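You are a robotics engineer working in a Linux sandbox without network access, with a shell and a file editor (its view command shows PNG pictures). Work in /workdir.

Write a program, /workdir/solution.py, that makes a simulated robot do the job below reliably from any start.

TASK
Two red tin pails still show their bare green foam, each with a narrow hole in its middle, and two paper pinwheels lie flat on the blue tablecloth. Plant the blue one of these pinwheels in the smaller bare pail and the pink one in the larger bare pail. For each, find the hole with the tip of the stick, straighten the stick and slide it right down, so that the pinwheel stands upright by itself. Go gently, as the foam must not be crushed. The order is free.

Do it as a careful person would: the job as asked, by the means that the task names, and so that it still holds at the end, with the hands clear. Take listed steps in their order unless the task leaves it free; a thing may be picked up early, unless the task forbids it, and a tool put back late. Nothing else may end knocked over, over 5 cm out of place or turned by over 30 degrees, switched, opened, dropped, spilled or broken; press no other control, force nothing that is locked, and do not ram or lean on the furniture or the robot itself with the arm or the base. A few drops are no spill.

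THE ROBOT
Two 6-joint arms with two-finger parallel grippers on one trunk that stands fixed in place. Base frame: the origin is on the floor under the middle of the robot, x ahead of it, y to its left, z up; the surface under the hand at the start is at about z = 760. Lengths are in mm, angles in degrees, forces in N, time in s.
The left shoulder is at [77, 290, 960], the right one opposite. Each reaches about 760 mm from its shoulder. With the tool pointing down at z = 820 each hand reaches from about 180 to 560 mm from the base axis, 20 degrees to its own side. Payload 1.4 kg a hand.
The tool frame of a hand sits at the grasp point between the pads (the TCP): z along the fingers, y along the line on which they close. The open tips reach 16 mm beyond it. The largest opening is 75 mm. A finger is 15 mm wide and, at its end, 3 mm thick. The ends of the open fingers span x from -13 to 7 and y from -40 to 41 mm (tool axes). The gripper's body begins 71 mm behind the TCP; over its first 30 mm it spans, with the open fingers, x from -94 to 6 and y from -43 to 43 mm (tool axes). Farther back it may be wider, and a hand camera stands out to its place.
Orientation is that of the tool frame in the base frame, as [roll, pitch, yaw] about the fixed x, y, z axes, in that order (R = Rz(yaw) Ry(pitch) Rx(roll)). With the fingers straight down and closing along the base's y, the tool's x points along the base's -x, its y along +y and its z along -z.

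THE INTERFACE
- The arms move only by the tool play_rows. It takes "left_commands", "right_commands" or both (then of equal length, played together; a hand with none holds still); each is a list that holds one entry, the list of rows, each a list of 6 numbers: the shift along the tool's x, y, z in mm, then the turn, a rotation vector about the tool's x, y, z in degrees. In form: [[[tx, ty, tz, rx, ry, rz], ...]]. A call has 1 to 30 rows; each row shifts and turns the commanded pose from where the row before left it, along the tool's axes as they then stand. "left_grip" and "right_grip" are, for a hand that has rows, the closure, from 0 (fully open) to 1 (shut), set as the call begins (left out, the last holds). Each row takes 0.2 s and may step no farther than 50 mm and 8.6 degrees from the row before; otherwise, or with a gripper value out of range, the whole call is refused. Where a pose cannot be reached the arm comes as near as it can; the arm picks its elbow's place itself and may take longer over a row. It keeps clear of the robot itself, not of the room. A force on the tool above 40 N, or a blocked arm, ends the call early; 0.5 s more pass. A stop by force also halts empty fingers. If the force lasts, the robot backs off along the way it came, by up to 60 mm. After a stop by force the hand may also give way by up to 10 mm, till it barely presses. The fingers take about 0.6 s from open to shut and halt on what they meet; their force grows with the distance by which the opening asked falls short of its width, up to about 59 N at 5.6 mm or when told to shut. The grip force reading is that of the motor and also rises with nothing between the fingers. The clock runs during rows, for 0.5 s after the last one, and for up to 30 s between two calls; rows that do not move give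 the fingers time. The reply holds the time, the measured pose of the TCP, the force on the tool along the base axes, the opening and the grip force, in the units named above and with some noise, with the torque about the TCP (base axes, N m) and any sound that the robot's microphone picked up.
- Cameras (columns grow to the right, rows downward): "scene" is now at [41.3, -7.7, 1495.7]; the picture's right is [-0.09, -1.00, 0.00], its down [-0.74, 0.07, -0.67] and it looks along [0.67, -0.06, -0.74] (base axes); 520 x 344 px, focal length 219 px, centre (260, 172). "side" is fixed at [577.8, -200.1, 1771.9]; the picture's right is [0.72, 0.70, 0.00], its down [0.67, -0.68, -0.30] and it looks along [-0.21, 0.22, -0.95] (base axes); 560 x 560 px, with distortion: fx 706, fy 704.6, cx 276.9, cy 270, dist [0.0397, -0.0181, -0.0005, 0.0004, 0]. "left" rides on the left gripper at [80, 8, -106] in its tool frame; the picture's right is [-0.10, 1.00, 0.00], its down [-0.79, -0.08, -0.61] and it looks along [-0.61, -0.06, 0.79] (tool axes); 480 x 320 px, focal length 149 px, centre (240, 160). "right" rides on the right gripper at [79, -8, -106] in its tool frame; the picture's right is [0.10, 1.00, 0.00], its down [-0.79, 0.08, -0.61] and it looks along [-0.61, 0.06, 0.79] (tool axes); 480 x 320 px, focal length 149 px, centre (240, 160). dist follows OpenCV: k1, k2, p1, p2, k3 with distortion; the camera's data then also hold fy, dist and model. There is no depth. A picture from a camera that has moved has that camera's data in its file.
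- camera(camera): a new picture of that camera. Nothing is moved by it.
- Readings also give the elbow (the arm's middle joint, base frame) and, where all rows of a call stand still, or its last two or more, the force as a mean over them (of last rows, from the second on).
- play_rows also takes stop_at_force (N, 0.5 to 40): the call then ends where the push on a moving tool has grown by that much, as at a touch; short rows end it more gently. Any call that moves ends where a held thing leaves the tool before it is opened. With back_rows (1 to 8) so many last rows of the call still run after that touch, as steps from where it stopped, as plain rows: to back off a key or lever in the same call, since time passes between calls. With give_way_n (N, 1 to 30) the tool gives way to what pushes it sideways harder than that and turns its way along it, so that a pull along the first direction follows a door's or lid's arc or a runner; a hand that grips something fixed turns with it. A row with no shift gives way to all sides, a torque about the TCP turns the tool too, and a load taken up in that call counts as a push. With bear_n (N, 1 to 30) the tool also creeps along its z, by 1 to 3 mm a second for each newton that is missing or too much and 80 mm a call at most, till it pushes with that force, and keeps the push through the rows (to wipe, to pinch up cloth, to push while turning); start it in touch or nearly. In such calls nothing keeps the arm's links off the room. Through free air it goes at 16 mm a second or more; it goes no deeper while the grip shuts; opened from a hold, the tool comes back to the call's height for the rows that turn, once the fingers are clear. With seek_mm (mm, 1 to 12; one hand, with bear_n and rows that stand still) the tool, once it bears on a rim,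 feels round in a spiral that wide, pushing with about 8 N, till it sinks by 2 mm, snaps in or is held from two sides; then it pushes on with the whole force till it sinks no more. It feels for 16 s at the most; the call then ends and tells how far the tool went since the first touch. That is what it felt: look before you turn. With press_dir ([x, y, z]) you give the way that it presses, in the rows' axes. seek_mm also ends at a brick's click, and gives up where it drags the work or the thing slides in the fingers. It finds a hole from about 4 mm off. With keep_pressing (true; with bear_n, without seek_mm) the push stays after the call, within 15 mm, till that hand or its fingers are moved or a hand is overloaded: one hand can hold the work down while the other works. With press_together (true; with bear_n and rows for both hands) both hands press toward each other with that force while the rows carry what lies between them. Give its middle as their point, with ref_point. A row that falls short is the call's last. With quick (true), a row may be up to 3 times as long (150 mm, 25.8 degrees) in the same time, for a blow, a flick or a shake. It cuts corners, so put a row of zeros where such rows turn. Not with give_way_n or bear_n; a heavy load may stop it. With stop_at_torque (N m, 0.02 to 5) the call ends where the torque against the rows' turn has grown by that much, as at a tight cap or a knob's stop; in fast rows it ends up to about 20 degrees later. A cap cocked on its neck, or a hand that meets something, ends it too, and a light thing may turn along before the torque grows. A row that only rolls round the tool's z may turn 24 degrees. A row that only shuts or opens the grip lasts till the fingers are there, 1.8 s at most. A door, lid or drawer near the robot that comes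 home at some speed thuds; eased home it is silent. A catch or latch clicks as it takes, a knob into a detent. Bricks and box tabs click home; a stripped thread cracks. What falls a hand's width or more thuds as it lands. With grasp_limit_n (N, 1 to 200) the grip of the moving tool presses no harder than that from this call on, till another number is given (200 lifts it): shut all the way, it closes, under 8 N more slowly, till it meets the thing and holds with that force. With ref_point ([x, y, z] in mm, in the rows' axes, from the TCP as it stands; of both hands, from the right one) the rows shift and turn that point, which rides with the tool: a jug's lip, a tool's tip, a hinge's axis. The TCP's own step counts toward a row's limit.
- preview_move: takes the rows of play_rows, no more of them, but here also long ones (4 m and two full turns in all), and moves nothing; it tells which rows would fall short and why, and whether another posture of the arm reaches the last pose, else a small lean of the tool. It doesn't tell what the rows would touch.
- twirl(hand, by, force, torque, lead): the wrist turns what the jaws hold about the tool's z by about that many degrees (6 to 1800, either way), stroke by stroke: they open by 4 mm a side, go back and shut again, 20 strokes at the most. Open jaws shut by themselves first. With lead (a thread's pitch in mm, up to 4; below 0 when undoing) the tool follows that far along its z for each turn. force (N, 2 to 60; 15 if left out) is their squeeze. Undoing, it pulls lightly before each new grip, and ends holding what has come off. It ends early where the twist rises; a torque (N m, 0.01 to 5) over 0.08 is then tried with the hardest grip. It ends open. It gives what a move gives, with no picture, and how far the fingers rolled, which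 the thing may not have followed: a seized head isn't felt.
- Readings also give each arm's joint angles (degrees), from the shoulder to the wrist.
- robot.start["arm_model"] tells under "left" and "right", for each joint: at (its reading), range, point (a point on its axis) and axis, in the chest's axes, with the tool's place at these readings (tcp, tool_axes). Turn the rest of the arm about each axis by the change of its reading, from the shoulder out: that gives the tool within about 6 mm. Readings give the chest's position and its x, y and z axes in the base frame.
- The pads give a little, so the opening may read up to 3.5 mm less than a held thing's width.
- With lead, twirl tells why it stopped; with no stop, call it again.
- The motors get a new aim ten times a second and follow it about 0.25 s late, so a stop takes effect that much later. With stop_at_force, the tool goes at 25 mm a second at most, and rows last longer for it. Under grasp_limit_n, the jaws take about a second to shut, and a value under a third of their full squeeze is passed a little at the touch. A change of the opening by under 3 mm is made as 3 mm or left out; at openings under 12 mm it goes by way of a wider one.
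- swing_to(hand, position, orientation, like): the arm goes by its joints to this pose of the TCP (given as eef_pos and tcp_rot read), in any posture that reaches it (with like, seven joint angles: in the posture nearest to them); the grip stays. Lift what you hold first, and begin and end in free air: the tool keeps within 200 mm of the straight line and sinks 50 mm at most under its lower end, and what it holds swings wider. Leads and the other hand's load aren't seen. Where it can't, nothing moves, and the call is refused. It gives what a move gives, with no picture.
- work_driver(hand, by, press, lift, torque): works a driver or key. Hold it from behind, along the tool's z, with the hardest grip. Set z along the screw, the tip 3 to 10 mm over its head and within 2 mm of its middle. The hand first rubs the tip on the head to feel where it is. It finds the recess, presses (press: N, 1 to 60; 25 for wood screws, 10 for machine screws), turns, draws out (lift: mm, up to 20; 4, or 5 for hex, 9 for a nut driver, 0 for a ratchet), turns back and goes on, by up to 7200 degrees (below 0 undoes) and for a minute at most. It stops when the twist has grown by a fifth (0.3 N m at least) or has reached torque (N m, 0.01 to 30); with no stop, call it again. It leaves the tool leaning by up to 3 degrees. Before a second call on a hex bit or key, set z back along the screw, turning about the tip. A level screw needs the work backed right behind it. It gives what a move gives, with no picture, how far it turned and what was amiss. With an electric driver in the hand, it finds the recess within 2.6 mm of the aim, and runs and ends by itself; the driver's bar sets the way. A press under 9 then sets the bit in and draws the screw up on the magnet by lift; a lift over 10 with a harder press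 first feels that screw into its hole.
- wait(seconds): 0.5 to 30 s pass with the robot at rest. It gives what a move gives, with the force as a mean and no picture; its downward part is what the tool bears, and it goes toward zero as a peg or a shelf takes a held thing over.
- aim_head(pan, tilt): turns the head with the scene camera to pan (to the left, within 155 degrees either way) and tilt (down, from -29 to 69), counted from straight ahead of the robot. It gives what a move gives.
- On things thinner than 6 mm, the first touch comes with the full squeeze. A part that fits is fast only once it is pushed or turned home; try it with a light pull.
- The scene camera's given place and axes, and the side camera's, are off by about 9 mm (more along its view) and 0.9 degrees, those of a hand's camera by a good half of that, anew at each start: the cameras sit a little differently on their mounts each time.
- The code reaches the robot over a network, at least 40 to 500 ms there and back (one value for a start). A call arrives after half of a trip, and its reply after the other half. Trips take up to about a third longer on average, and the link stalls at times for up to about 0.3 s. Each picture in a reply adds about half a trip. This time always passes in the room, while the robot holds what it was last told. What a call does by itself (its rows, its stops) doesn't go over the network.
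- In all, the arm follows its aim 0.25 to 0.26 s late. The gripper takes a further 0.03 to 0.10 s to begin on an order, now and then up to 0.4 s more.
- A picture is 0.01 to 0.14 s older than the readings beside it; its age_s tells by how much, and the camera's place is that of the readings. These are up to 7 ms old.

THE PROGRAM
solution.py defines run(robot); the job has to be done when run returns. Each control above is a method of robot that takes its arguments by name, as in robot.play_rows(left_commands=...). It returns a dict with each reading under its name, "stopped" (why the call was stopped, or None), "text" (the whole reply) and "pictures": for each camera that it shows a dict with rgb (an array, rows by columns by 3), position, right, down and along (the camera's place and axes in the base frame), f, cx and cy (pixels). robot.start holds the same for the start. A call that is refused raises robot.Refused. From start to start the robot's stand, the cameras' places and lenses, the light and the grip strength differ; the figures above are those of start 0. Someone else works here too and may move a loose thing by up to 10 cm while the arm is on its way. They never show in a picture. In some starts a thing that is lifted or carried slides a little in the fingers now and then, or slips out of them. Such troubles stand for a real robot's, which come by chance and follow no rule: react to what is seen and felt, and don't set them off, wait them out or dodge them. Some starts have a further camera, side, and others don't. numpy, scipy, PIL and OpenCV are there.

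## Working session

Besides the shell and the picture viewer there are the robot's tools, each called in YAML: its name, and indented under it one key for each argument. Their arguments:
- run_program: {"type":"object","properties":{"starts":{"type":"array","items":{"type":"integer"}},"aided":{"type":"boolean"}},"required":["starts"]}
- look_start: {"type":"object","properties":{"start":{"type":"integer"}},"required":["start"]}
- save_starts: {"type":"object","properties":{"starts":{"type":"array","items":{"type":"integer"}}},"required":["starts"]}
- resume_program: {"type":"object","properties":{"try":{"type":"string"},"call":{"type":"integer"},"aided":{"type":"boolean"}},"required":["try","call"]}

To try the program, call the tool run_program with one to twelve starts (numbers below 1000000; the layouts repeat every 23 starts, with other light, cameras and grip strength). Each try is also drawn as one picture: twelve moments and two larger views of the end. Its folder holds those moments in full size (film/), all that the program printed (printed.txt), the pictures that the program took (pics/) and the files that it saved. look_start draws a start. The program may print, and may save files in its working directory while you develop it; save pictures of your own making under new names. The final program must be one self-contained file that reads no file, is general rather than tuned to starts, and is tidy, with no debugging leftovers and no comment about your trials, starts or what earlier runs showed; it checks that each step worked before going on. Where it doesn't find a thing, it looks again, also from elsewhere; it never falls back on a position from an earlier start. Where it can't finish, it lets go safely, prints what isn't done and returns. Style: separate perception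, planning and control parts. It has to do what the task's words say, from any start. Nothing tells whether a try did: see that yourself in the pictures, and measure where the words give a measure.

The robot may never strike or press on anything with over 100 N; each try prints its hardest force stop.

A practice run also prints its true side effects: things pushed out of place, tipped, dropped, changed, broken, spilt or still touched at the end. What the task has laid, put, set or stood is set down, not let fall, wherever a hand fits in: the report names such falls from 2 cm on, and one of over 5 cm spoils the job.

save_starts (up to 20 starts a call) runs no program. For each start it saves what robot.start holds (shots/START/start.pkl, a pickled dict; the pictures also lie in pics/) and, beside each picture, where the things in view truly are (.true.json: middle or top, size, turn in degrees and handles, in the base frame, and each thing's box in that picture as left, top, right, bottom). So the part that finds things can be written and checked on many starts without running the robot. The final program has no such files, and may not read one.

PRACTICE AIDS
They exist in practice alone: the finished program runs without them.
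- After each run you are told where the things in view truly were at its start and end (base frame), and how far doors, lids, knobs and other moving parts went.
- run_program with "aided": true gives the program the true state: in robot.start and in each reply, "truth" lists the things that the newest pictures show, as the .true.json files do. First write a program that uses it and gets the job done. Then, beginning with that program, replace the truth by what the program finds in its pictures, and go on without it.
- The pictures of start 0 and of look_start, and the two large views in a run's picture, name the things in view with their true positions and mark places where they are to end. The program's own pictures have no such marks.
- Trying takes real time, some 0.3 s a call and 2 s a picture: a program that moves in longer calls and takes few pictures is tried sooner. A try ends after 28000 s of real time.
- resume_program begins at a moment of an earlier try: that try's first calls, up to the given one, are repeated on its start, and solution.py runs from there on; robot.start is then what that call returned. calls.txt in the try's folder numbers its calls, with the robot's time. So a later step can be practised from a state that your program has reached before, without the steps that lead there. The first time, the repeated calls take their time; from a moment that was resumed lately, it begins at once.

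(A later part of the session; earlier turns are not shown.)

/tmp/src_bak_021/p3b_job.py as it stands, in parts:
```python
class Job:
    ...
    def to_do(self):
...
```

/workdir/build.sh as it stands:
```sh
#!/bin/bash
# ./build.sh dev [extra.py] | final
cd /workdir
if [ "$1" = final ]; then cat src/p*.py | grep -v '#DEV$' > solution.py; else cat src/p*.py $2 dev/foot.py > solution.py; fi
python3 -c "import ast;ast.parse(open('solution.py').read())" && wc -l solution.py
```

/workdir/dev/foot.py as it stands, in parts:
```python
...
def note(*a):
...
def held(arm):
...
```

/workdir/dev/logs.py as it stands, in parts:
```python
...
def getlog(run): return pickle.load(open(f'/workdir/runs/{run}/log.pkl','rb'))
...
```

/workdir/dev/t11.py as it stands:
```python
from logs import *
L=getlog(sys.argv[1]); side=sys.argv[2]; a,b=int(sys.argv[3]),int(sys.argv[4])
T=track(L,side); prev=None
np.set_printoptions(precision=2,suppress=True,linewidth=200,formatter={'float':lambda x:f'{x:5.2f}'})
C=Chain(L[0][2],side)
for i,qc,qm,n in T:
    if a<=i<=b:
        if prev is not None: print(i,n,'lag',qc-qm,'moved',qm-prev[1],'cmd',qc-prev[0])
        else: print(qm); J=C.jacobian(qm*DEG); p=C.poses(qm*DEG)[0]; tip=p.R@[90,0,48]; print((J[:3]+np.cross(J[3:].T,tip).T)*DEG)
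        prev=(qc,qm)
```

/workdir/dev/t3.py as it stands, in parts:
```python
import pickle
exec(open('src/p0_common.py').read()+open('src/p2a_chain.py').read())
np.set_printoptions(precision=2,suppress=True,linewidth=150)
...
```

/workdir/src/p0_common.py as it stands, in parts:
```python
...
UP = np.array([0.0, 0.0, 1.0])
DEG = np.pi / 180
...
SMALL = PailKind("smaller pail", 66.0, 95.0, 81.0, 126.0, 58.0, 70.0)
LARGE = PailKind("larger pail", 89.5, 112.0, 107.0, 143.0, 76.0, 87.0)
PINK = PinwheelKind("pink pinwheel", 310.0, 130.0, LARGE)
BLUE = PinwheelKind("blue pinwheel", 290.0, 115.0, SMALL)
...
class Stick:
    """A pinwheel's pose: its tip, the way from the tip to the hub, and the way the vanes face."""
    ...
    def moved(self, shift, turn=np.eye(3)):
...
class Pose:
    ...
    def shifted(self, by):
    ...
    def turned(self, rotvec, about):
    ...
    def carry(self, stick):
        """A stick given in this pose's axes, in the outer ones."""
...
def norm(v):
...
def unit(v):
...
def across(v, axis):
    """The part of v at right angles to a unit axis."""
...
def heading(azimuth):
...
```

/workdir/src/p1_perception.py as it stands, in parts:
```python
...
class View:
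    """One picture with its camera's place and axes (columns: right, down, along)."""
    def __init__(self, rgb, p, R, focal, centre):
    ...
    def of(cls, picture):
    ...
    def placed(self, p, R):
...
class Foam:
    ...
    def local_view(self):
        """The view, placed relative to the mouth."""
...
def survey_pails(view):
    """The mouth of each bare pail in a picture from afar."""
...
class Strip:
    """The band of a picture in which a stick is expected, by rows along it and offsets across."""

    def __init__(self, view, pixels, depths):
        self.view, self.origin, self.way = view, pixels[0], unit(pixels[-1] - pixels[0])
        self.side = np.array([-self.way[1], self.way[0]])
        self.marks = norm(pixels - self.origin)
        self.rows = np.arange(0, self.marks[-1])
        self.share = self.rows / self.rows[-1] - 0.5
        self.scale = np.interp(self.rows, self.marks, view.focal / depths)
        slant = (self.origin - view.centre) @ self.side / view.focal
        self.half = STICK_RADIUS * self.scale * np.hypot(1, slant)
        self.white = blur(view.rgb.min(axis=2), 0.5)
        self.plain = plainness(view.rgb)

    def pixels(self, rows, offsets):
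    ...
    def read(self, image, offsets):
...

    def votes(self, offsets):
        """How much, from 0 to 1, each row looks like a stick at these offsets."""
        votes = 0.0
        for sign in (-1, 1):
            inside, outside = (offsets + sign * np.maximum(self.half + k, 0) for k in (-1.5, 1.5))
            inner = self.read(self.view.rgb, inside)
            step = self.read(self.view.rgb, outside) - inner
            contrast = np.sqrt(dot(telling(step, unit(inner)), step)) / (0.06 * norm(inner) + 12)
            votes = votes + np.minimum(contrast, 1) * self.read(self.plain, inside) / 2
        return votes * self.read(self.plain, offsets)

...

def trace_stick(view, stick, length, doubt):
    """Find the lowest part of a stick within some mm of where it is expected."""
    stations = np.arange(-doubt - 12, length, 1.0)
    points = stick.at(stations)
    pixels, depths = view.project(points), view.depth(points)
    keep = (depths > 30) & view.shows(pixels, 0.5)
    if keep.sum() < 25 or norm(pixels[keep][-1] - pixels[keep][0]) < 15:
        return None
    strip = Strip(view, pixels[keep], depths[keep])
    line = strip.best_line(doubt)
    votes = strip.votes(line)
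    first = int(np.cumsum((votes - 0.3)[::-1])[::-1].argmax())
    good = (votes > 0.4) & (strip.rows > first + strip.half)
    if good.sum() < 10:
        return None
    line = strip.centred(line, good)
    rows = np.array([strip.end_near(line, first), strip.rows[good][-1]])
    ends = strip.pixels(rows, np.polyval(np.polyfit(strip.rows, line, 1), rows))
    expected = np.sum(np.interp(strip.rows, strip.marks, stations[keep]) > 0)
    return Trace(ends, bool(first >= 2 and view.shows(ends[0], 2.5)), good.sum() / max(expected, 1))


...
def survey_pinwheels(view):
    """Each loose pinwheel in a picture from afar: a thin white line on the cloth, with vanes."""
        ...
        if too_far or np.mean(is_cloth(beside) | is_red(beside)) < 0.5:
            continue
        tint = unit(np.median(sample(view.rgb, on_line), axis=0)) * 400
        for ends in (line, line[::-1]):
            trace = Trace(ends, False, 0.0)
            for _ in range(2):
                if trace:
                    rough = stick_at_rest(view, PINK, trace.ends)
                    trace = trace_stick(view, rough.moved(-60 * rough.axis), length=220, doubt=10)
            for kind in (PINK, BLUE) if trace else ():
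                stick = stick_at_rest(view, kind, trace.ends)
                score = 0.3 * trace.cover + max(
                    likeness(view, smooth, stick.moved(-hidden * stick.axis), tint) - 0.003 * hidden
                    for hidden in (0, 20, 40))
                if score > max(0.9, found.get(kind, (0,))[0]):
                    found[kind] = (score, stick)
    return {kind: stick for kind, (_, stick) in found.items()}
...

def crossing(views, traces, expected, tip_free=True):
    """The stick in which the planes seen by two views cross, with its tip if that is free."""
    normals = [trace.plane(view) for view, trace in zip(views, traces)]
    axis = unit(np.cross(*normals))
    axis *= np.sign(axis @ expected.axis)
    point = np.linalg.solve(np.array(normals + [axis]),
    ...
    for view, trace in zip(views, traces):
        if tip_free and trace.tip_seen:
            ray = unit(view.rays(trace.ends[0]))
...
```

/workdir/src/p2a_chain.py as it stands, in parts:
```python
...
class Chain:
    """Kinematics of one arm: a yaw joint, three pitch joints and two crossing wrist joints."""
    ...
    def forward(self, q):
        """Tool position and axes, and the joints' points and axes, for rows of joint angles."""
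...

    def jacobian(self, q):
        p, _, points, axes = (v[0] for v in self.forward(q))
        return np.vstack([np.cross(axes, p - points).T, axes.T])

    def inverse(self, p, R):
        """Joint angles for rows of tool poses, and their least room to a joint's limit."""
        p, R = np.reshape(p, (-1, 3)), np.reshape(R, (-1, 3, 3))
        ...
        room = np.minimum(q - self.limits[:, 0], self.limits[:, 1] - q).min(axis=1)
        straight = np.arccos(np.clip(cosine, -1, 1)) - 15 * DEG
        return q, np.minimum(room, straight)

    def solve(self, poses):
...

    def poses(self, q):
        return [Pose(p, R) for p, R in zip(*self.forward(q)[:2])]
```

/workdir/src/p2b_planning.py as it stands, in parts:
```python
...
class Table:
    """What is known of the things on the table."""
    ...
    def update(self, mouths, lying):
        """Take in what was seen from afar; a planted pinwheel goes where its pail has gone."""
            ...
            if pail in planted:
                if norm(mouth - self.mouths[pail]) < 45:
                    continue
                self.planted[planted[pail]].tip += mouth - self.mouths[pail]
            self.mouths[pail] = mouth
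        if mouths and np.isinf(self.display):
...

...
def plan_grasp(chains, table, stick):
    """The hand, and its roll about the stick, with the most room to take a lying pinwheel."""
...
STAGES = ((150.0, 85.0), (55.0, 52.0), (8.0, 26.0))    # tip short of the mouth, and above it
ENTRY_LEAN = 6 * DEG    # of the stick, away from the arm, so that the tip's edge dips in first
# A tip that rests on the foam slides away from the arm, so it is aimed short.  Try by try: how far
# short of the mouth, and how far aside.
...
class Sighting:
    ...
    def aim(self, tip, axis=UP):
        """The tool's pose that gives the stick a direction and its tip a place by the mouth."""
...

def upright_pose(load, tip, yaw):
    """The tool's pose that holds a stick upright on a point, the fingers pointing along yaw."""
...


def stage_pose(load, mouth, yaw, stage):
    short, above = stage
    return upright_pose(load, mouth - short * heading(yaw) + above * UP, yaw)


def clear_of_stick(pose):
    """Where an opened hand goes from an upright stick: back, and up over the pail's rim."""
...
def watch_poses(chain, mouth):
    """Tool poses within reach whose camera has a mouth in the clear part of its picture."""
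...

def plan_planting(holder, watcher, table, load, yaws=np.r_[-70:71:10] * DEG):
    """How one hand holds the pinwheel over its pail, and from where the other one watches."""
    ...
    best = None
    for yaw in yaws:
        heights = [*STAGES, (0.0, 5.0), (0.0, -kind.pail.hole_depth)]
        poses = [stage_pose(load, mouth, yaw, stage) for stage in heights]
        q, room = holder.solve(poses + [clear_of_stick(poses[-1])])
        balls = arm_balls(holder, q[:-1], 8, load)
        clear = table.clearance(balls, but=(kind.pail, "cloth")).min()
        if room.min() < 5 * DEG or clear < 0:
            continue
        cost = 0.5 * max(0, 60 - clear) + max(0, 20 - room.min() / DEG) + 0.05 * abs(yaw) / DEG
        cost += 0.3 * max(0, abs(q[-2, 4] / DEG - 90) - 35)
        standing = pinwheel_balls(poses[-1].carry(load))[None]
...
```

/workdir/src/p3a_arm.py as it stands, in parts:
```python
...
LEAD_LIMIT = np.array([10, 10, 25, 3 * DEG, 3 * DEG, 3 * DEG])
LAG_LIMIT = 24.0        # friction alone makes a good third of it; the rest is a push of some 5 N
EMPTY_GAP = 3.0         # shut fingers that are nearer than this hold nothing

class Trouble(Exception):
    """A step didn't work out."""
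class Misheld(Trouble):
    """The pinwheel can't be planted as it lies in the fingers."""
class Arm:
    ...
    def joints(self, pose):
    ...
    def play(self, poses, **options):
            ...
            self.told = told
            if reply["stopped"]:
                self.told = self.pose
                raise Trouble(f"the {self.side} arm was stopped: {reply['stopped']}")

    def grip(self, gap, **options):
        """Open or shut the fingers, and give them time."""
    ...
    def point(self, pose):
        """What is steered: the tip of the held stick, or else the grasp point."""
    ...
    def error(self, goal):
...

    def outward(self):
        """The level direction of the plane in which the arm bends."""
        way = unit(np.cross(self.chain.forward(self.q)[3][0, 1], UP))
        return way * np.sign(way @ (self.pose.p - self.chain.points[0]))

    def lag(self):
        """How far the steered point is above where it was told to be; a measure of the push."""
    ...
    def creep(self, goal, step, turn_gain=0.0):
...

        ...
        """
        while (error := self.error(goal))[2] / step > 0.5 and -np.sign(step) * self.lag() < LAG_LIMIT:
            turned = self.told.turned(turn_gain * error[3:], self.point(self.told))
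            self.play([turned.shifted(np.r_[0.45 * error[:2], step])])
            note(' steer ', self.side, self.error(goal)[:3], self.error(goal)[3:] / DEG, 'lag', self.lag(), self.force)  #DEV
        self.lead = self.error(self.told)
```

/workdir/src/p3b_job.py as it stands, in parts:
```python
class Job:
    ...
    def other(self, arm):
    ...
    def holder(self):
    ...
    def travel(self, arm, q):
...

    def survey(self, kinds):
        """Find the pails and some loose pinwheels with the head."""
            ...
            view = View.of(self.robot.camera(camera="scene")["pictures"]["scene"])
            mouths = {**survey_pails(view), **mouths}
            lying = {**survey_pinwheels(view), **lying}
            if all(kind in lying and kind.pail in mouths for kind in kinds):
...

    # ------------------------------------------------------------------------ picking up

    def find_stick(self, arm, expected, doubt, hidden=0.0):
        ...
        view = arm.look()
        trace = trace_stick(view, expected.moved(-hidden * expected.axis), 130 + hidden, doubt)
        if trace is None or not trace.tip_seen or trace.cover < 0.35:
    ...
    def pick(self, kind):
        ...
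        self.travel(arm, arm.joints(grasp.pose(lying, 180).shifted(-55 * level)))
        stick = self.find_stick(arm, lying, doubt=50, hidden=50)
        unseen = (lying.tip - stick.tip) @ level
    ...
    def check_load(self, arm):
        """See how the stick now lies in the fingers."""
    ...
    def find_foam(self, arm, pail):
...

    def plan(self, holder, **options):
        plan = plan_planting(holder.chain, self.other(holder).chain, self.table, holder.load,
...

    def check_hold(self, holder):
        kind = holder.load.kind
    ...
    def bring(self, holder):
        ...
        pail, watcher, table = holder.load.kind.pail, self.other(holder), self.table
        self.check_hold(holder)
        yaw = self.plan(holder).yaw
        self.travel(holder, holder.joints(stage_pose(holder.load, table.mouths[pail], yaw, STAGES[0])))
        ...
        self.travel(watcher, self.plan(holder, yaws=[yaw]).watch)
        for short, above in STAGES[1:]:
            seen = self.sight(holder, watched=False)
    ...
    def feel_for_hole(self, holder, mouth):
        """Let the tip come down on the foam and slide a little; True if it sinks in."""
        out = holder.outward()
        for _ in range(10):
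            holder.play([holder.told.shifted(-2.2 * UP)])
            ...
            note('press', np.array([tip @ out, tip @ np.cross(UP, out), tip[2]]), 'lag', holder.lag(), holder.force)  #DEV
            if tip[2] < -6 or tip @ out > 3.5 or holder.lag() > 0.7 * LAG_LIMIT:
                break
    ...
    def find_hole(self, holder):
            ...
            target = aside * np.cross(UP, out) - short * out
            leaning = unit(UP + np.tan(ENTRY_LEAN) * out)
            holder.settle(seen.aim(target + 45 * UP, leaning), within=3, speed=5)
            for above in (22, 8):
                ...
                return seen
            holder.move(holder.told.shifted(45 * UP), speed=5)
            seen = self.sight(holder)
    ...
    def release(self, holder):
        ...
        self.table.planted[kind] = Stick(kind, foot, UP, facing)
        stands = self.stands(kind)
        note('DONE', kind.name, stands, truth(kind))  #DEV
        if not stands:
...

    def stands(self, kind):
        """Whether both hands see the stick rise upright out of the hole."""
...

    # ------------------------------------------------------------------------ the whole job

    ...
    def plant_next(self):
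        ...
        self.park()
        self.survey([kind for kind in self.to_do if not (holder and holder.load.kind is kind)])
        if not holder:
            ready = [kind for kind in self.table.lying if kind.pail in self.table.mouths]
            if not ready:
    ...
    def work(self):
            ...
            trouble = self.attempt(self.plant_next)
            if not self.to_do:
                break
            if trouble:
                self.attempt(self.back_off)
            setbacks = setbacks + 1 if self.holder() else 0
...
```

```bash
cd /workdir && python3 - <<'EOF'
def sub(path, pairs):
    s=open(path).read()
    for a,b in pairs:
        assert s.count(a)==1, (path, s.count(a), a)
        s=s.replace(a,b)
    open(path,'w').write(s)
sub('src/p2a_chain.py',[('''        straight = np.arccos(np.clip(cosine, -1, 1)) - 15 * DEG
        return q, np.minimum(room, straight)''','''        slack = norm(upper) + norm(fore) - norm(span)
        return q, np.minimum(room, (slack - 8) * 0.4 * DEG)'''),
('and their least room to a joint\'s limit.','and the room left to a joint\'s limit or full stretch.'),
('''    def jacobian(self, q):
        p, _, points, axes = (v[0] for v in self.forward(q))
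        return np.vstack([np.cross(axes, p - points).T, axes.T])

''',''),
('''    def poses(self, q):''','''    def outward(self, point):
        """The level direction in which the arm stretches toward a point."""
        return unit(across(point - self.points[0], UP))

    def poses(self, q):''')])
s=open('src/p2a_chain.py').read()
s=s.replace('''    def outward(self, point):
        """The level direction in which the arm stretches toward a point."""
        return unit(across(point - self.points[0], UP))
''','''    def outward(self, pose):
        """The level direction, away from the shoulder, of the plane in which the arm bends."""
        way = unit(np.cross(self.forward(self.solve([pose])[0])[3][0, 1], UP))
        return way * np.sign(way @ (pose.p - self.points[0]))
''')
open('src/p2a_chain.py','w').write(s)
sub('src/p2b_planning.py',[('''        q, room = holder.solve(poses + [clear_of_stick(poses[-1])])
''','''        lean = ENTRY_LEAN * np.cross(UP, holder.outward(poses[-1]))
        poses.insert(0, stage_pose(load, mouth, yaw, (0.0, RUN_IN)).turned(lean, mouth))
        q, room = holder.solve(poses + [clear_of_stick(poses[-1])])
'''),
('''if room.min() < 5 * DEG or clear < 0:''','''if room.min() < 2 * DEG or clear < 0:'''),
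('''# A tip that rests''','''RUN_IN = 45.0           # height over the mouth from which the tip comes down at it
# A tip that rests'''),
('''def plan_planting(holder, watcher, table, load, yaws=np.r_[-70:71:10] * DEG):''','''def plan_planting(holder, watcher, table, load):'''),
('''    for yaw in yaws:''','''    for yaw in np.r_[-70:71:10] * DEG:'''),
])
sub('src/p3a_arm.py',[('''    def outward(self):
        """The level direction of the plane in which the arm bends."""
        way = unit(np.cross(self.chain.forward(self.q)[3][0, 1], UP))
        return way * np.sign(way @ (self.pose.p - self.chain.points[0]))

''',''),
('''LAG_LIMIT = 24.0        # friction alone makes a good third of it; the rest is a push of some 5 N
''','''GENTLE_LAG = 11.0       # so much more lag of a hand that is held up makes a push of about 4 N
'''),
('''        while (error := self.error(goal))[2] / step > 0.5 and -np.sign(step) * self.lag() < LAG_LIMIT:
''','''        held_up = 0.0
        while (error := self.error(goal))[2] / step > 0.5 and held_up < GENTLE_LAG:
'''),
('''            note(' steer ', self.side, self.error(goal)[:3], self.error(goal)[3:] / DEG, 'lag', self.lag(), self.force)  #DEV
''','''            progress = (error[2] - self.error(goal)[2]) / step
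            held_up = max(0.0, held_up + (0.65 - progress) * abs(step))
            note(' steer ', self.side, self.error(goal)[:3], self.error(goal)[3:] / DEG, 'lag', self.lag(), 'held', held_up, self.force)  #DEV
'''),
('''            if reply["stopped"]:
                self.told = self.pose
                raise Trouble(f"the {self.side} arm was stopped: {reply['stopped']}")
''','''            if reply["stopped"] or "out of reach" in reply["text"]:
                self.told = self.pose
                raise Trouble(f"the {self.side} arm was stopped: {reply['stopped'] or 'out of reach'}")
''')])
sub('src/p1_perception.py',[('''    def votes(self, offsets):
        """How much, from 0 to 1, each row looks like a stick at these offsets."""
        votes = 0.0
''','''    def votes(self, offsets):
        """How much, from 0 to 1, each row looks like a stick at these offsets."""
        if self.on_cloth:
            beside = [self.read(self.white, offsets + sign * (self.half + 2)) for sign in (-1, 1)]
            white = self.read(self.white, offsets)
            paler = np.clip((white - np.maximum(*beside)) / (0.4 * white + 5), 0, 1)
            return paler * self.read(self.plain, offsets)
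        votes = 0.0
'''),
('''    def __init__(self, view, pixels, depths):
''','''    def __init__(self, view, pixels, depths, on_cloth):
        self.on_cloth = on_cloth        # if so, a stick is paler than what lies on both its sides
'''),
('def trace_stick(view, stick, length, doubt):','def trace_stick(view, stick, length, doubt, on_cloth=False):'),
('Strip(view, pixels[keep], depths[keep])','Strip(view, pixels[keep], depths[keep], on_cloth)'),
('''                    trace = trace_stick(view, rough.moved(-60 * rough.axis), length=220, doubt=10)''',
'''                    trace = trace_stick(view, rough.moved(-60 * rough.axis), 220, 10, on_cloth=True)'''),
('''def crossing(views, traces, expected, tip_free=True):
    """The stick in which the planes seen by two views cross, with its tip if that is free."""''','''def stands_in_hole(view, kind):
    """Whether a view, placed relative to a mouth, shows a stick that rises upright out of it."""
    trace = trace_stick(view, Stick(kind, np.zeros(3), UP, heading(0.0)), length=70, doubt=12)
    if trace is None or trace.cover < 0.5:
        return False
    plane = trace.plane(view)
    return abs(plane @ view.p) < 8 and abs(plane[2]) < np.sin(6 * DEG)


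def crossing(views, traces, expected):
    """The stick in which the planes seen by two views cross."""'''),
('if tip_free and trace.tip_seen:','if trace.tip_seen:')])
s=open('src/p3b_job.py').read()
a=s.index("    def stands(self"); b=s.index("    # ------------------------------------------------------------------------ the whole job")
s=s[:a]+s[b:]
a=s.index("    def plan(self, holder"); b=s.index("    def check_hold(")
s=s[:a]+s[b:]
a=s.index("        self.check_hold(holder)\n        yaw = "); b=s.index("        for short, above in STAGES[1:]")
s=s[:a]+'''        for _ in range(3):
            self.check_hold(holder)
            plan = plan_planting(holder.chain, watcher.chain, table, holder.load)
            if plan is None:
                raise Misheld(f"there is no room at the {pail.name}")
            pose = stage_pose(holder.load, table.mouths[pail], plan.yaw, STAGES[0])
            self.travel(holder, holder.joints(pose))
            self.check_load(holder)
            shift = across(self.find_foam(holder, pail).mouth - table.mouths[pail], UP)
            table.mouths[pail] = table.mouths[pail] + shift
            note('foam', shift, plan.yaw / DEG, holder.q / DEG)  #DEV
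            if norm(shift) < 12:
                break
        watcher.grip(0)
        self.travel(watcher, plan.watch)
'''+s[b:]
open('src/p3b_job.py','w').write(s)
sub('src/p3b_job.py',[('short * heading(yaw)','short * heading(plan.yaw)'),
('''        out = holder.outward()
        for _ in range(10):''','''        out, lag = holder.chain.outward(holder.pose), holder.lag()
        for _ in range(12):'''),
('holder.lag() > 0.7 * LAG_LIMIT','holder.lag() > lag + GENTLE_LAG'),
('out = holder.outward()','out = holder.chain.outward(holder.pose)'),
('seen.aim(target + 45 * UP','seen.aim(target + RUN_IN * UP'),
('holder.told.shifted(45 * UP)','holder.told.shifted(RUN_IN * UP)'),
('''expected.axis), 130 + hidden, doubt)''','''expected.axis), 130 + hidden, doubt,
                            on_cloth=True)'''),
('doubt=50, hidden=50','doubt=65, hidden=40'),
('''        stands = self.stands(kind)
''','''        stands = stands_in_hole(self.find_foam(self.other(holder), kind.pail).local_view(), kind)
'''),
('''            mouths = {**survey_pails(view), **mouths}
''','''            seen = survey_pails(view)
            for kind in kinds:
                mouth = seen.get(kind.pail)
                if mouth is not None and stands_in_hole(view.placed(view.p - mouth, view.R), kind):
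                    foot = mouth - kind.pail.hole_depth * UP
                    self.table.planted.setdefault(kind, Stick(kind, foot, UP, heading(0.0)))
                    self.to_do.remove(kind)
            kinds = [kind for kind in kinds if kind in self.to_do]
            mouths = {**seen, **mouths}
'''),
('''        if not holder:
            ready''','''        if not self.to_do:
            return
        if not holder:
            ready''')])
EOF
sed -i 's/; J=C.jacobian.*$//' dev/t11.py; ./build.sh dev; cat dev/t4.py; python3 dev/t4.py 2>&1 | tail -30
```

```text
1510 solution.py
from lib import *
for s in range(1,7):
    for t,c,p,K in load(f'009_start{s}'):
        if t=='survey':
            v=View.of(p); t0=time.time(); P=survey_pails(v); t1=time.time(); S=survey_pinwheels(v); t2=time.time()
            print(s,f'{t1-t0:.1f} {t2-t1:.1f}',[P.get(k.pail,np.zeros(3)).round() for k in(PINK,BLUE)],[((S[k].tip-true_stick(K,k).tip).round(),round(angle_between(S[k].axis,true_stick(K,k).axis)/DEG,1)) if k in S else None for k in (PINK,BLUE)])
1 0.2 1.1 [array([627.,  88., 875.]), array([ 657., -182.,  856.])] [(array([ 4., -3., -6.]), np.float64(0.4)), (array([ 4., -7., -3.]), np.float64(0.8))]
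1 0.1 1.0 [array([629.,  88., 874.]), array([ 657., -183.,  856.])] [(array([ 5., -4., -5.]), np.float64(0.5)), (array([ 4., -7., -3.]), np.float64(0.9))]
1 0.1 1.2 [array([626.,  87., 875.]), array([ 657., -182.,  856.])] [(array([ 6., 42., -5.]), np.float64(1.3)), (array([ 3., -6., -4.]), np.float64(1.4))]
2 0.2 1.8 [array([576.,  80., 871.]), array([ 597., -183.,  855.])] [(array([ -0., -11.,  -6.]), np.float64(0.8)), (array([-1., -8., -3.]), np.float64(0.6))]
2 0.2 1.8 [array([575.,  81., 871.]), array([ 597., -183.,  855.])] [(array([ -2., -12.,  -6.]), np.float64(0.5)), (array([-1., -8., -3.]), np.float64(0.7))]
2 0.2 1.9 [array([577.,  81., 871.]), array([ 598., -183.,  855.])] [(array([-2., 24., -6.]), np.float64(0.6)), (array([ -1., -10.,  -3.]), np.float64(0.7))]
3 0.2 0.9 [array([506.,  87., 873.]), array([ 528., -178.,  856.])] [(array([-19.,  -1.,  -6.]), np.float64(0.7)), (array([-21.,  -3.,  -3.]), np.float64(0.6))]
3 0.2 1.2 [array([506.,  87., 873.]), array([ 528., -178.,  856.])] [(array([-20.,  -1.,  -6.]), np.float64(1.0)), (array([-21.,  -3.,  -3.]), np.float64(0.6))]
3 0.2 1.3 [array([506.,  87., 873.]), array([ 528., -178.,  856.])] [(array([-20.,  49.,  -6.]), np.float64(0.4)), (array([-22.,  -4.,  -3.]), np.float64(0.5))]
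4 0.2 0.4 [array([607.,  92., 870.]), array([ 626., -161.,  854.])] [(array([-14.,   3.,  -6.]), np.float64(1.3)), (array([-10.,  11.,  -3.]), np.float64(0.8))]
4 0.2 0.9 [array([607.,  91., 870.]), array([ 626., -162.,  854.])] [(array([-12.,   1.,  -5.]), np.float64(0.2)), (array([-10.,  11.,  -3.]), np.float64(0.7))]
4 0.1 0.4 [array([607.,  92., 870.]), array([ 626., -161.,  854.])] [(array([-12.,   1.,  -5.]), np.float64(0.2)), (array([-11.,  11.,  -3.]), np.float64(0.8))]
5 0.2 1.8 [array([564.,  89., 873.]), array([ 588., -178.,  856.])] [(array([-8., -1., -6.]), np.float64(0.0)), (array([-11.,  -3.,  -3.]), np.float64(0.4))]
5 0.2 2.4 [array([564.,  89., 873.]), array([ 588., -178.,  856.])] [(array([-9., -1., -6.]), np.float64(0.3)), (array([-11.,  -3.,  -3.]), np.float64(0.4))]
5 0.2 1.9 [array([565.,  89., 873.]), array([ 588., -178.,  856.])] [(array([-9., -1., -6.]), np.float64(0.4)), (array([-10.,  -4.,  -3.]), np.float64(0.4))]
6 0.2 1.5 [array([521.,  85., 874.]), array([ 543., -179.,  856.])] [(array([-2., -2., -6.]), np.float64(1.2)), (array([-5., -2., -3.]), np.float64(0.3))]
6 0.2 1.9 [array([522.,  86., 874.]), array([ 543., -179.,  856.])] [(array([-2., -0., -5.]), np.float64(0.5)), (array([-5., -1., -3.]), np.float64(0.4))]
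6 0.2 2.4 [array([522.,  86., 874.]), array([ 543., -179.,  856.])] [(array([-2., 14., -5.]), np.float64(0.5)), (array([-4., -3., -3.]), np.float64(0.3))]
```

```bash
cd /workdir && python3 - <<'EOF'
def sub(path, pairs):
    s=open(path).read()
    for a,b in pairs:
        assert s.count(a)==1, (path, s.count(a), a)
        s=s.replace(a,b)
    open(path,'w').write(s)
s=open('src/p3b_job.py').read()
a=s.index("    def survey(self"); b=s.index("    # ------------------------------------------------------------------------ picking up")
s=s[:a]+'''    def loose(self):
        """The pinwheels that are neither planted nor held."""
        holder = self.holder()
        return [kind for kind in self.to_do if not (holder and holder.load.kind is kind)]

    def survey(self):
        """Find the pails and the loose pinwheels with the head, turning it till all are seen."""
        mouths, lying = {}, {}
        for pan, tilt in ((0, 55), (20, 62), (-20, 62), (0, 42), (45, 55), (-45, 55)):
            self.robot.aim_head(pan=pan, tilt=tilt)
            view = View.of(self.robot.camera(camera="scene")["pictures"]["scene"])
            seen = survey_pails(view)
            for kind in self.loose():
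                mouth = seen.get(kind.pail)
                if mouth is not None and stands_in_hole(view.placed(view.p - mouth, view.R), kind):
                    foot = mouth - kind.pail.hole_depth * UP
                    self.table.planted.setdefault(kind, Stick(kind, foot, UP, heading(0.0)))
                    self.to_do.remove(kind)
            mouths = {**seen, **mouths}
            if not all(kind in lying for kind in self.loose()):
                lying = {**survey_pinwheels(view), **lying}
            if set(self.loose()) <= set(lying) and all(kind.pail in mouths for kind in self.to_do):
                break
        self.table.update(mouths, {kind: lying[kind] for kind in self.loose() if kind in lying})
        note('survey', {k.name: m for k, m in mouths.items()}, {k.name: (s.tip, s.axis) for k, s in lying.items()})  #DEV

'''+s[b:]
s=s.replace("self.survey([kind for kind in self.to_do if not (holder and holder.load.kind is kind)])","self.survey()")
open('src/p3b_job.py','w').write(s)
sub('src/p2b_planning.py',[('''                if norm(mouth - self.mouths[pail]) < 45:
                    continue
                self.planted[planted[pail]].tip += mouth - self.mouths[pail]
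''','''                if norm(mouth - self.mouths.get(pail, np.inf)) < 45:
                    continue
                self.planted[planted[pail]].tip = mouth - pail.hole_depth * UP
''')])
EOF
cat > dev/t14.py <<'EOF'
from logs import *
L=getlog('022_start0'); C={s:Chain(L[0][2],s) for s in ('left','right')}
def load(kind,slant=29,Lg=104):
    ax=np.array([-np.cos(slant*DEG),0,-np.sin(slant*DEG)]); return Stick(kind,-Lg*ax,ax,unit(across(UP,ax)))
def trial(off,order,shifts={},slant=29):
    T=Table(); T.mouths={LARGE:np.array([530.+off,90,872]),SMALL:np.array([550.+off,-175,855])}; T.display=670+off
    for p,d in shifts.items(): T.mouths[p]=T.mouths[p]+[*d,0]
    T.lying={PINK:Stick(PINK,np.array([456.+off,100,764]),unit([-.137,.975,.177]),-UP),BLUE:Stick(BLUE,np.array([370.+off,-98,764]),unit([.086,-.98,.177]),-UP)}
    for s in T.lying.values(): s.facing=unit(across(-UP,s.axis))
    out=[]
    for k in order:
        g=plan_grasp(C,T,T.lying[k])
        if g is None: out.append('NOGRASP'); continue
        del T.lying[k]; h=C[g.side]; w=C['left' if g.side=='right' else 'right']; l=load(k,slant)
        p=plan_planting(h,w,T,l)
        if p is None: out.append(f'{k.name[:4]} {g.side[0]} NOPLAN'); continue
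        pose=stage_pose(l,T.mouths[k.pail],p.yaw,(0,45)); pose=pose.turned(ENTRY_LEAN*np.cross(UP,h.outward(pose)),T.mouths[k.pail])
        out.append(f'{k.name[:4]} {g.side[0]} roll {g.roll/DEG:.0f} yaw {p.yaw/DEG:.0f} cost {p.cost:.0f} room {h.solve([pose])[1][0]/DEG:.0f}')
        T.planted[k]=stage_pose(l,T.mouths[k.pail],p.yaw,(0,-k.pail.hole_depth)).carry(l)
    return out
if __name__=='__main__':
  for off in (0,50,100):
    for order in ((PINK,BLUE),(BLUE,PINK)): print(off,trial(off,order))
  for off in (0,100):
    for p in (LARGE,SMALL):
        for d in ((60,0),(-90,0),(0,80),(0,-80)): print(off,p.name[:5],d,trial(off,(PINK,BLUE),{p:d}))
EOF
time python3 dev/t14.py
```

```text
0 ['pink l roll -18 yaw -60 cost 37 room 25', 'blue r roll 0 yaw 40 cost 33 room 38']
0 ['blue r roll 0 yaw 50 cost 38 room 32', 'pink l roll -18 yaw -50 cost 35 room 31']
50 ['pink l roll -18 yaw -40 cost 41 room 20', 'blue r roll 0 yaw 40 cost 44 room 21']
50 ['blue r roll 0 yaw 40 cost 42 room 21', 'pink l roll -18 yaw -50 cost 40 room 15']
100 ['pink l roll -18 yaw -40 cost 58 room 3', 'blue r roll 3 yaw 30 cost 56 room 8']
100 ['blue r roll 3 yaw 20 cost 55 room 11', 'pink l roll -18 yaw -40 cost 54 room 3']
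0 large (60, 0) ['pink l roll 0 yaw -40 cost 47 room 16', 'blue r roll 0 yaw 50 cost 36 room 32']
0 large (-90, 0) ['NOGRASP', 'blue r roll 0 yaw 50 cost 40 room 32']
0 large (0, 80) ['NOGRASP', 'blue r roll 0 yaw 40 cost 33 room 38']
0 large (0, -80) ['pink l roll 0 yaw -50 cost 48 room 23', 'blue r roll 0 yaw 30 cost 69 room 43']
0 small (60, 0) ['pink l roll -18 yaw -50 cost 35 room 31', 'blue r roll 0 yaw 40 cost 50 room 18']
0 small (-90, 0) ['pink l roll -18 yaw -60 cost 41 room 25', 'NOGRASP']
0 small (0, 80) ['pink l roll -18 yaw -60 cost 47 room 25', 'blue r roll 0 yaw 60 cost 55 room 22']
0 small (0, -80) ['pink l roll -18 yaw -40 cost 35 room 36', 'blue r roll 3 yaw 30 cost 35 room 43']
100 large (60, 0) ['pink l NOPLAN', 'blue r roll 3 yaw 20 cost 54 room 11']
100 large (-90, 0) ['NOGRASP', 'blue r roll 3 yaw 20 cost 54 room 11']
100 large (0, 80) ['NOGRASP', 'blue r roll 3 yaw 20 cost 47 room 11']
100 large (0, -80) ['pink l NOPLAN', 'blue r roll 3 yaw 40 cost 73 room 3']
100 small (60, 0) ['pink l roll -18 yaw -30 cost 53 room 6', 'blue r NOPLAN']
100 small (-90, 0) ['pink l roll -18 yaw -30 cost 60 room 6', 'NOGRASP']
100 small (0, 80) ['pink l roll -18 yaw -40 cost 68 room 3', 'blue r NOPLAN']
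100 small (0, -80) ['pink l roll -18 yaw -30 cost 51 room 6', 'blue r roll 3 yaw 20 cost 48 room 13']
real	0m29.486s
user	0m23.365s
sys	0m6.308s
```

```bash
cd /workdir && cat > dev/t15.py <<'EOF'
from t14 import *
h=C['left']; m=np.array([630.,90,872]); l=load(PINK)
print(h.points, h.limits/DEG)
for yaw in (0,-10,-20,-30,-40,-50,-60):
    row=[]
    for lean,up in ((6,45),(6,30),(3,45),(0,45),(0,26),(-6,45),(0,-87)):
        pose=stage_pose(l,m,yaw*DEG,(0,up)); pose=pose.turned(lean*DEG*np.cross(UP,h.outward(pose)),m)
        row.append(h.solve([pose])[1][0]/DEG/.4+8)
    print(yaw,np.round(row))
for mouth,w in ((m,C['right']),(m+[50,0,0],C['right']),(np.array([650.,-175,855]),C['left']),(np.array([700.,-175,855]),C['left'])):
    q,az,cost=watch_poses(w,mouth); print(dict(zip(*np.unique((az/DEG).round(),return_counts=True))))
EOF
python3 dev/t15.py | sed 's/np.float64//g; s/np.int64//g'
```

```text
[[  59.86  299.89  919.1 ]
 [  77.26  289.98  960.  ]
 [ 131.25  259.07 1216.6 ]
 [ 347.73  135.53 1255.4 ]
 [ 382.32  115.82 1181.6 ]
 [ 348.23  135.53 1146.1 ]] [[-148.  173.]
 [ -88.  118.]
 [   2.  175.]
 [ -88.   88.]
 [   2.  178.]
 [-118.  118.]]
0 [15. 23. 33. 52. 60. 89. 97.]
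-10 [ 23.  31.  41.  60.  69.  97. 106.]
-20 [ 25.  34.  44.  63.  72. 100. 109.]
-30 [ 23.  31.  42.  60.  69.  97. 106.]
-40 [15. 23. 34. 52. 61. 89. 98.]
-50 [ 2. 10. 20. 39. 47. 75. 84.]
-60 [-16.  -9.   1.  19.  28.  55.  64.]
{(130.0): (5), (140.0): (32), (150.0): (73), (160.0): (127), (170.0): (170), (180.0): (246), (190.0): (346), (200.0): (469), (210.0): (554), (220.0): (533), (230.0): (468), (240.0): (359), (250.0): (253), (260.0): (201), (270.0): (133)}
{(140.0): (17), (150.0): (51), (160.0): (98), (170.0): (125), (180.0): (177), (190.0): (217), (200.0): (269), (210.0): (324), (220.0): (294), (230.0): (261), (240.0): (213), (250.0): (170), (260.0): (133), (270.0): (79)}
{(90.0): (94), (100.0): (134), (110.0): (159), (120.0): (191), (130.0): (210), (140.0): (215), (150.0): (188), (160.0): (160), (170.0): (138), (180.0): (108), (190.0): (83), (200.0): (48), (210.0): (11)}
{(90.0): (32), (100.0): (65), (110.0): (83), (120.0): (103), (130.0): (90), (140.0): (76), (150.0): (71), (160.0): (70), (170.0): (74), (180.0): (66), (190.0): (43), (200.0): (11)}
```

```bash
cd /workdir && cat > dev/sub.py <<'EOF'
def sub(path, pairs):
    path='/workdir/src/'+path
    s=open(path).read()
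    for a,b in pairs:
        assert s.count(a)==1, (path, s.count(a), a)
        s=s.replace(a,b)
    open(path,'w').write(s)
def between(path, a, b, new):
    path='/workdir/src/'+path
    s=open(path).read(); i=s.index(a); j=s.index(b,i) if b else len(s)
    open(path,'w').write(s[:i]+new+s[j:])
EOF
cd dev && python3 - <<'EOF'
from sub import *
sub('p2b_planning.py',[('''        lean = ENTRY_LEAN * np.cross(UP, holder.outward(poses[-1]))
        poses.insert(0, stage_pose(load, mouth, yaw, (0.0, RUN_IN)).turned(lean, mouth))
''',''),
('heights = [*STAGES, (0.0, 5.0),','heights = [*STAGES, (0.0, RUN_IN), (0.0, 5.0),'),
('if room.min() < 2 * DEG or clear < 0:','if room.min() < 0 or clear < 0:'),
('''        cost = 0.5 * max(0, 60 - clear) + max(0, 20 - room.min() / DEG) + 0.05 * abs(yaw) / DEG
''','''        cost = 0.5 * max(0, 60 - clear) + 1.5 * max(0, 25 - room.min() / DEG) + 0.05 * abs(yaw) / DEG
'''),
('''def upright_pose(''','''def entry_axis(chain, seen):
    """The stick's direction as its tip meets the foam: leaning as far as the arm's reach allows."""
    axes = [unit(UP + lean * chain.outward(seen.pose)) for lean in np.linspace(ENTRY_LEAN, -DEG, 8)]
    room = chain.solve([seen.aim(RUN_IN * UP, axis) for axis in axes])[1]
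    return axes[np.argmax(room >= min(6 * DEG, room.max()))]


def upright_pose(''')])
sub('p3b_job.py',[('leaning = unit(UP + np.tan(ENTRY_LEAN) * out)','leaning = entry_axis(holder.chain, seen)\n            note("lean", leaning / DEG)  #DEV')])
EOF
cd .. && python3 dev/t14.py | cut -c1-130 | head -6; ./build.sh dev
```

```text
0 ['pink l roll -18 yaw -60 cost 37 room 25', 'blue r roll 0 yaw 40 cost 33 room 38']
0 ['blue r roll 0 yaw 50 cost 38 room 32', 'pink l roll -18 yaw -50 cost 35 room 31']
50 ['pink l roll -18 yaw -50 cost 38 room 15', 'blue r roll 0 yaw 40 cost 36 room 21']
50 ['blue r roll 0 yaw 50 cost 41 room 14', 'pink l roll -18 yaw -50 cost 35 room 15']
100 ['pink l roll -18 yaw -30 cost 51 room 6', 'blue r roll 3 yaw 10 cost 53 room 12']
100 ['blue r roll 3 yaw 20 cost 46 room 11', 'pink l roll -18 yaw -40 cost 48 room 3']
1521 solution.py
```

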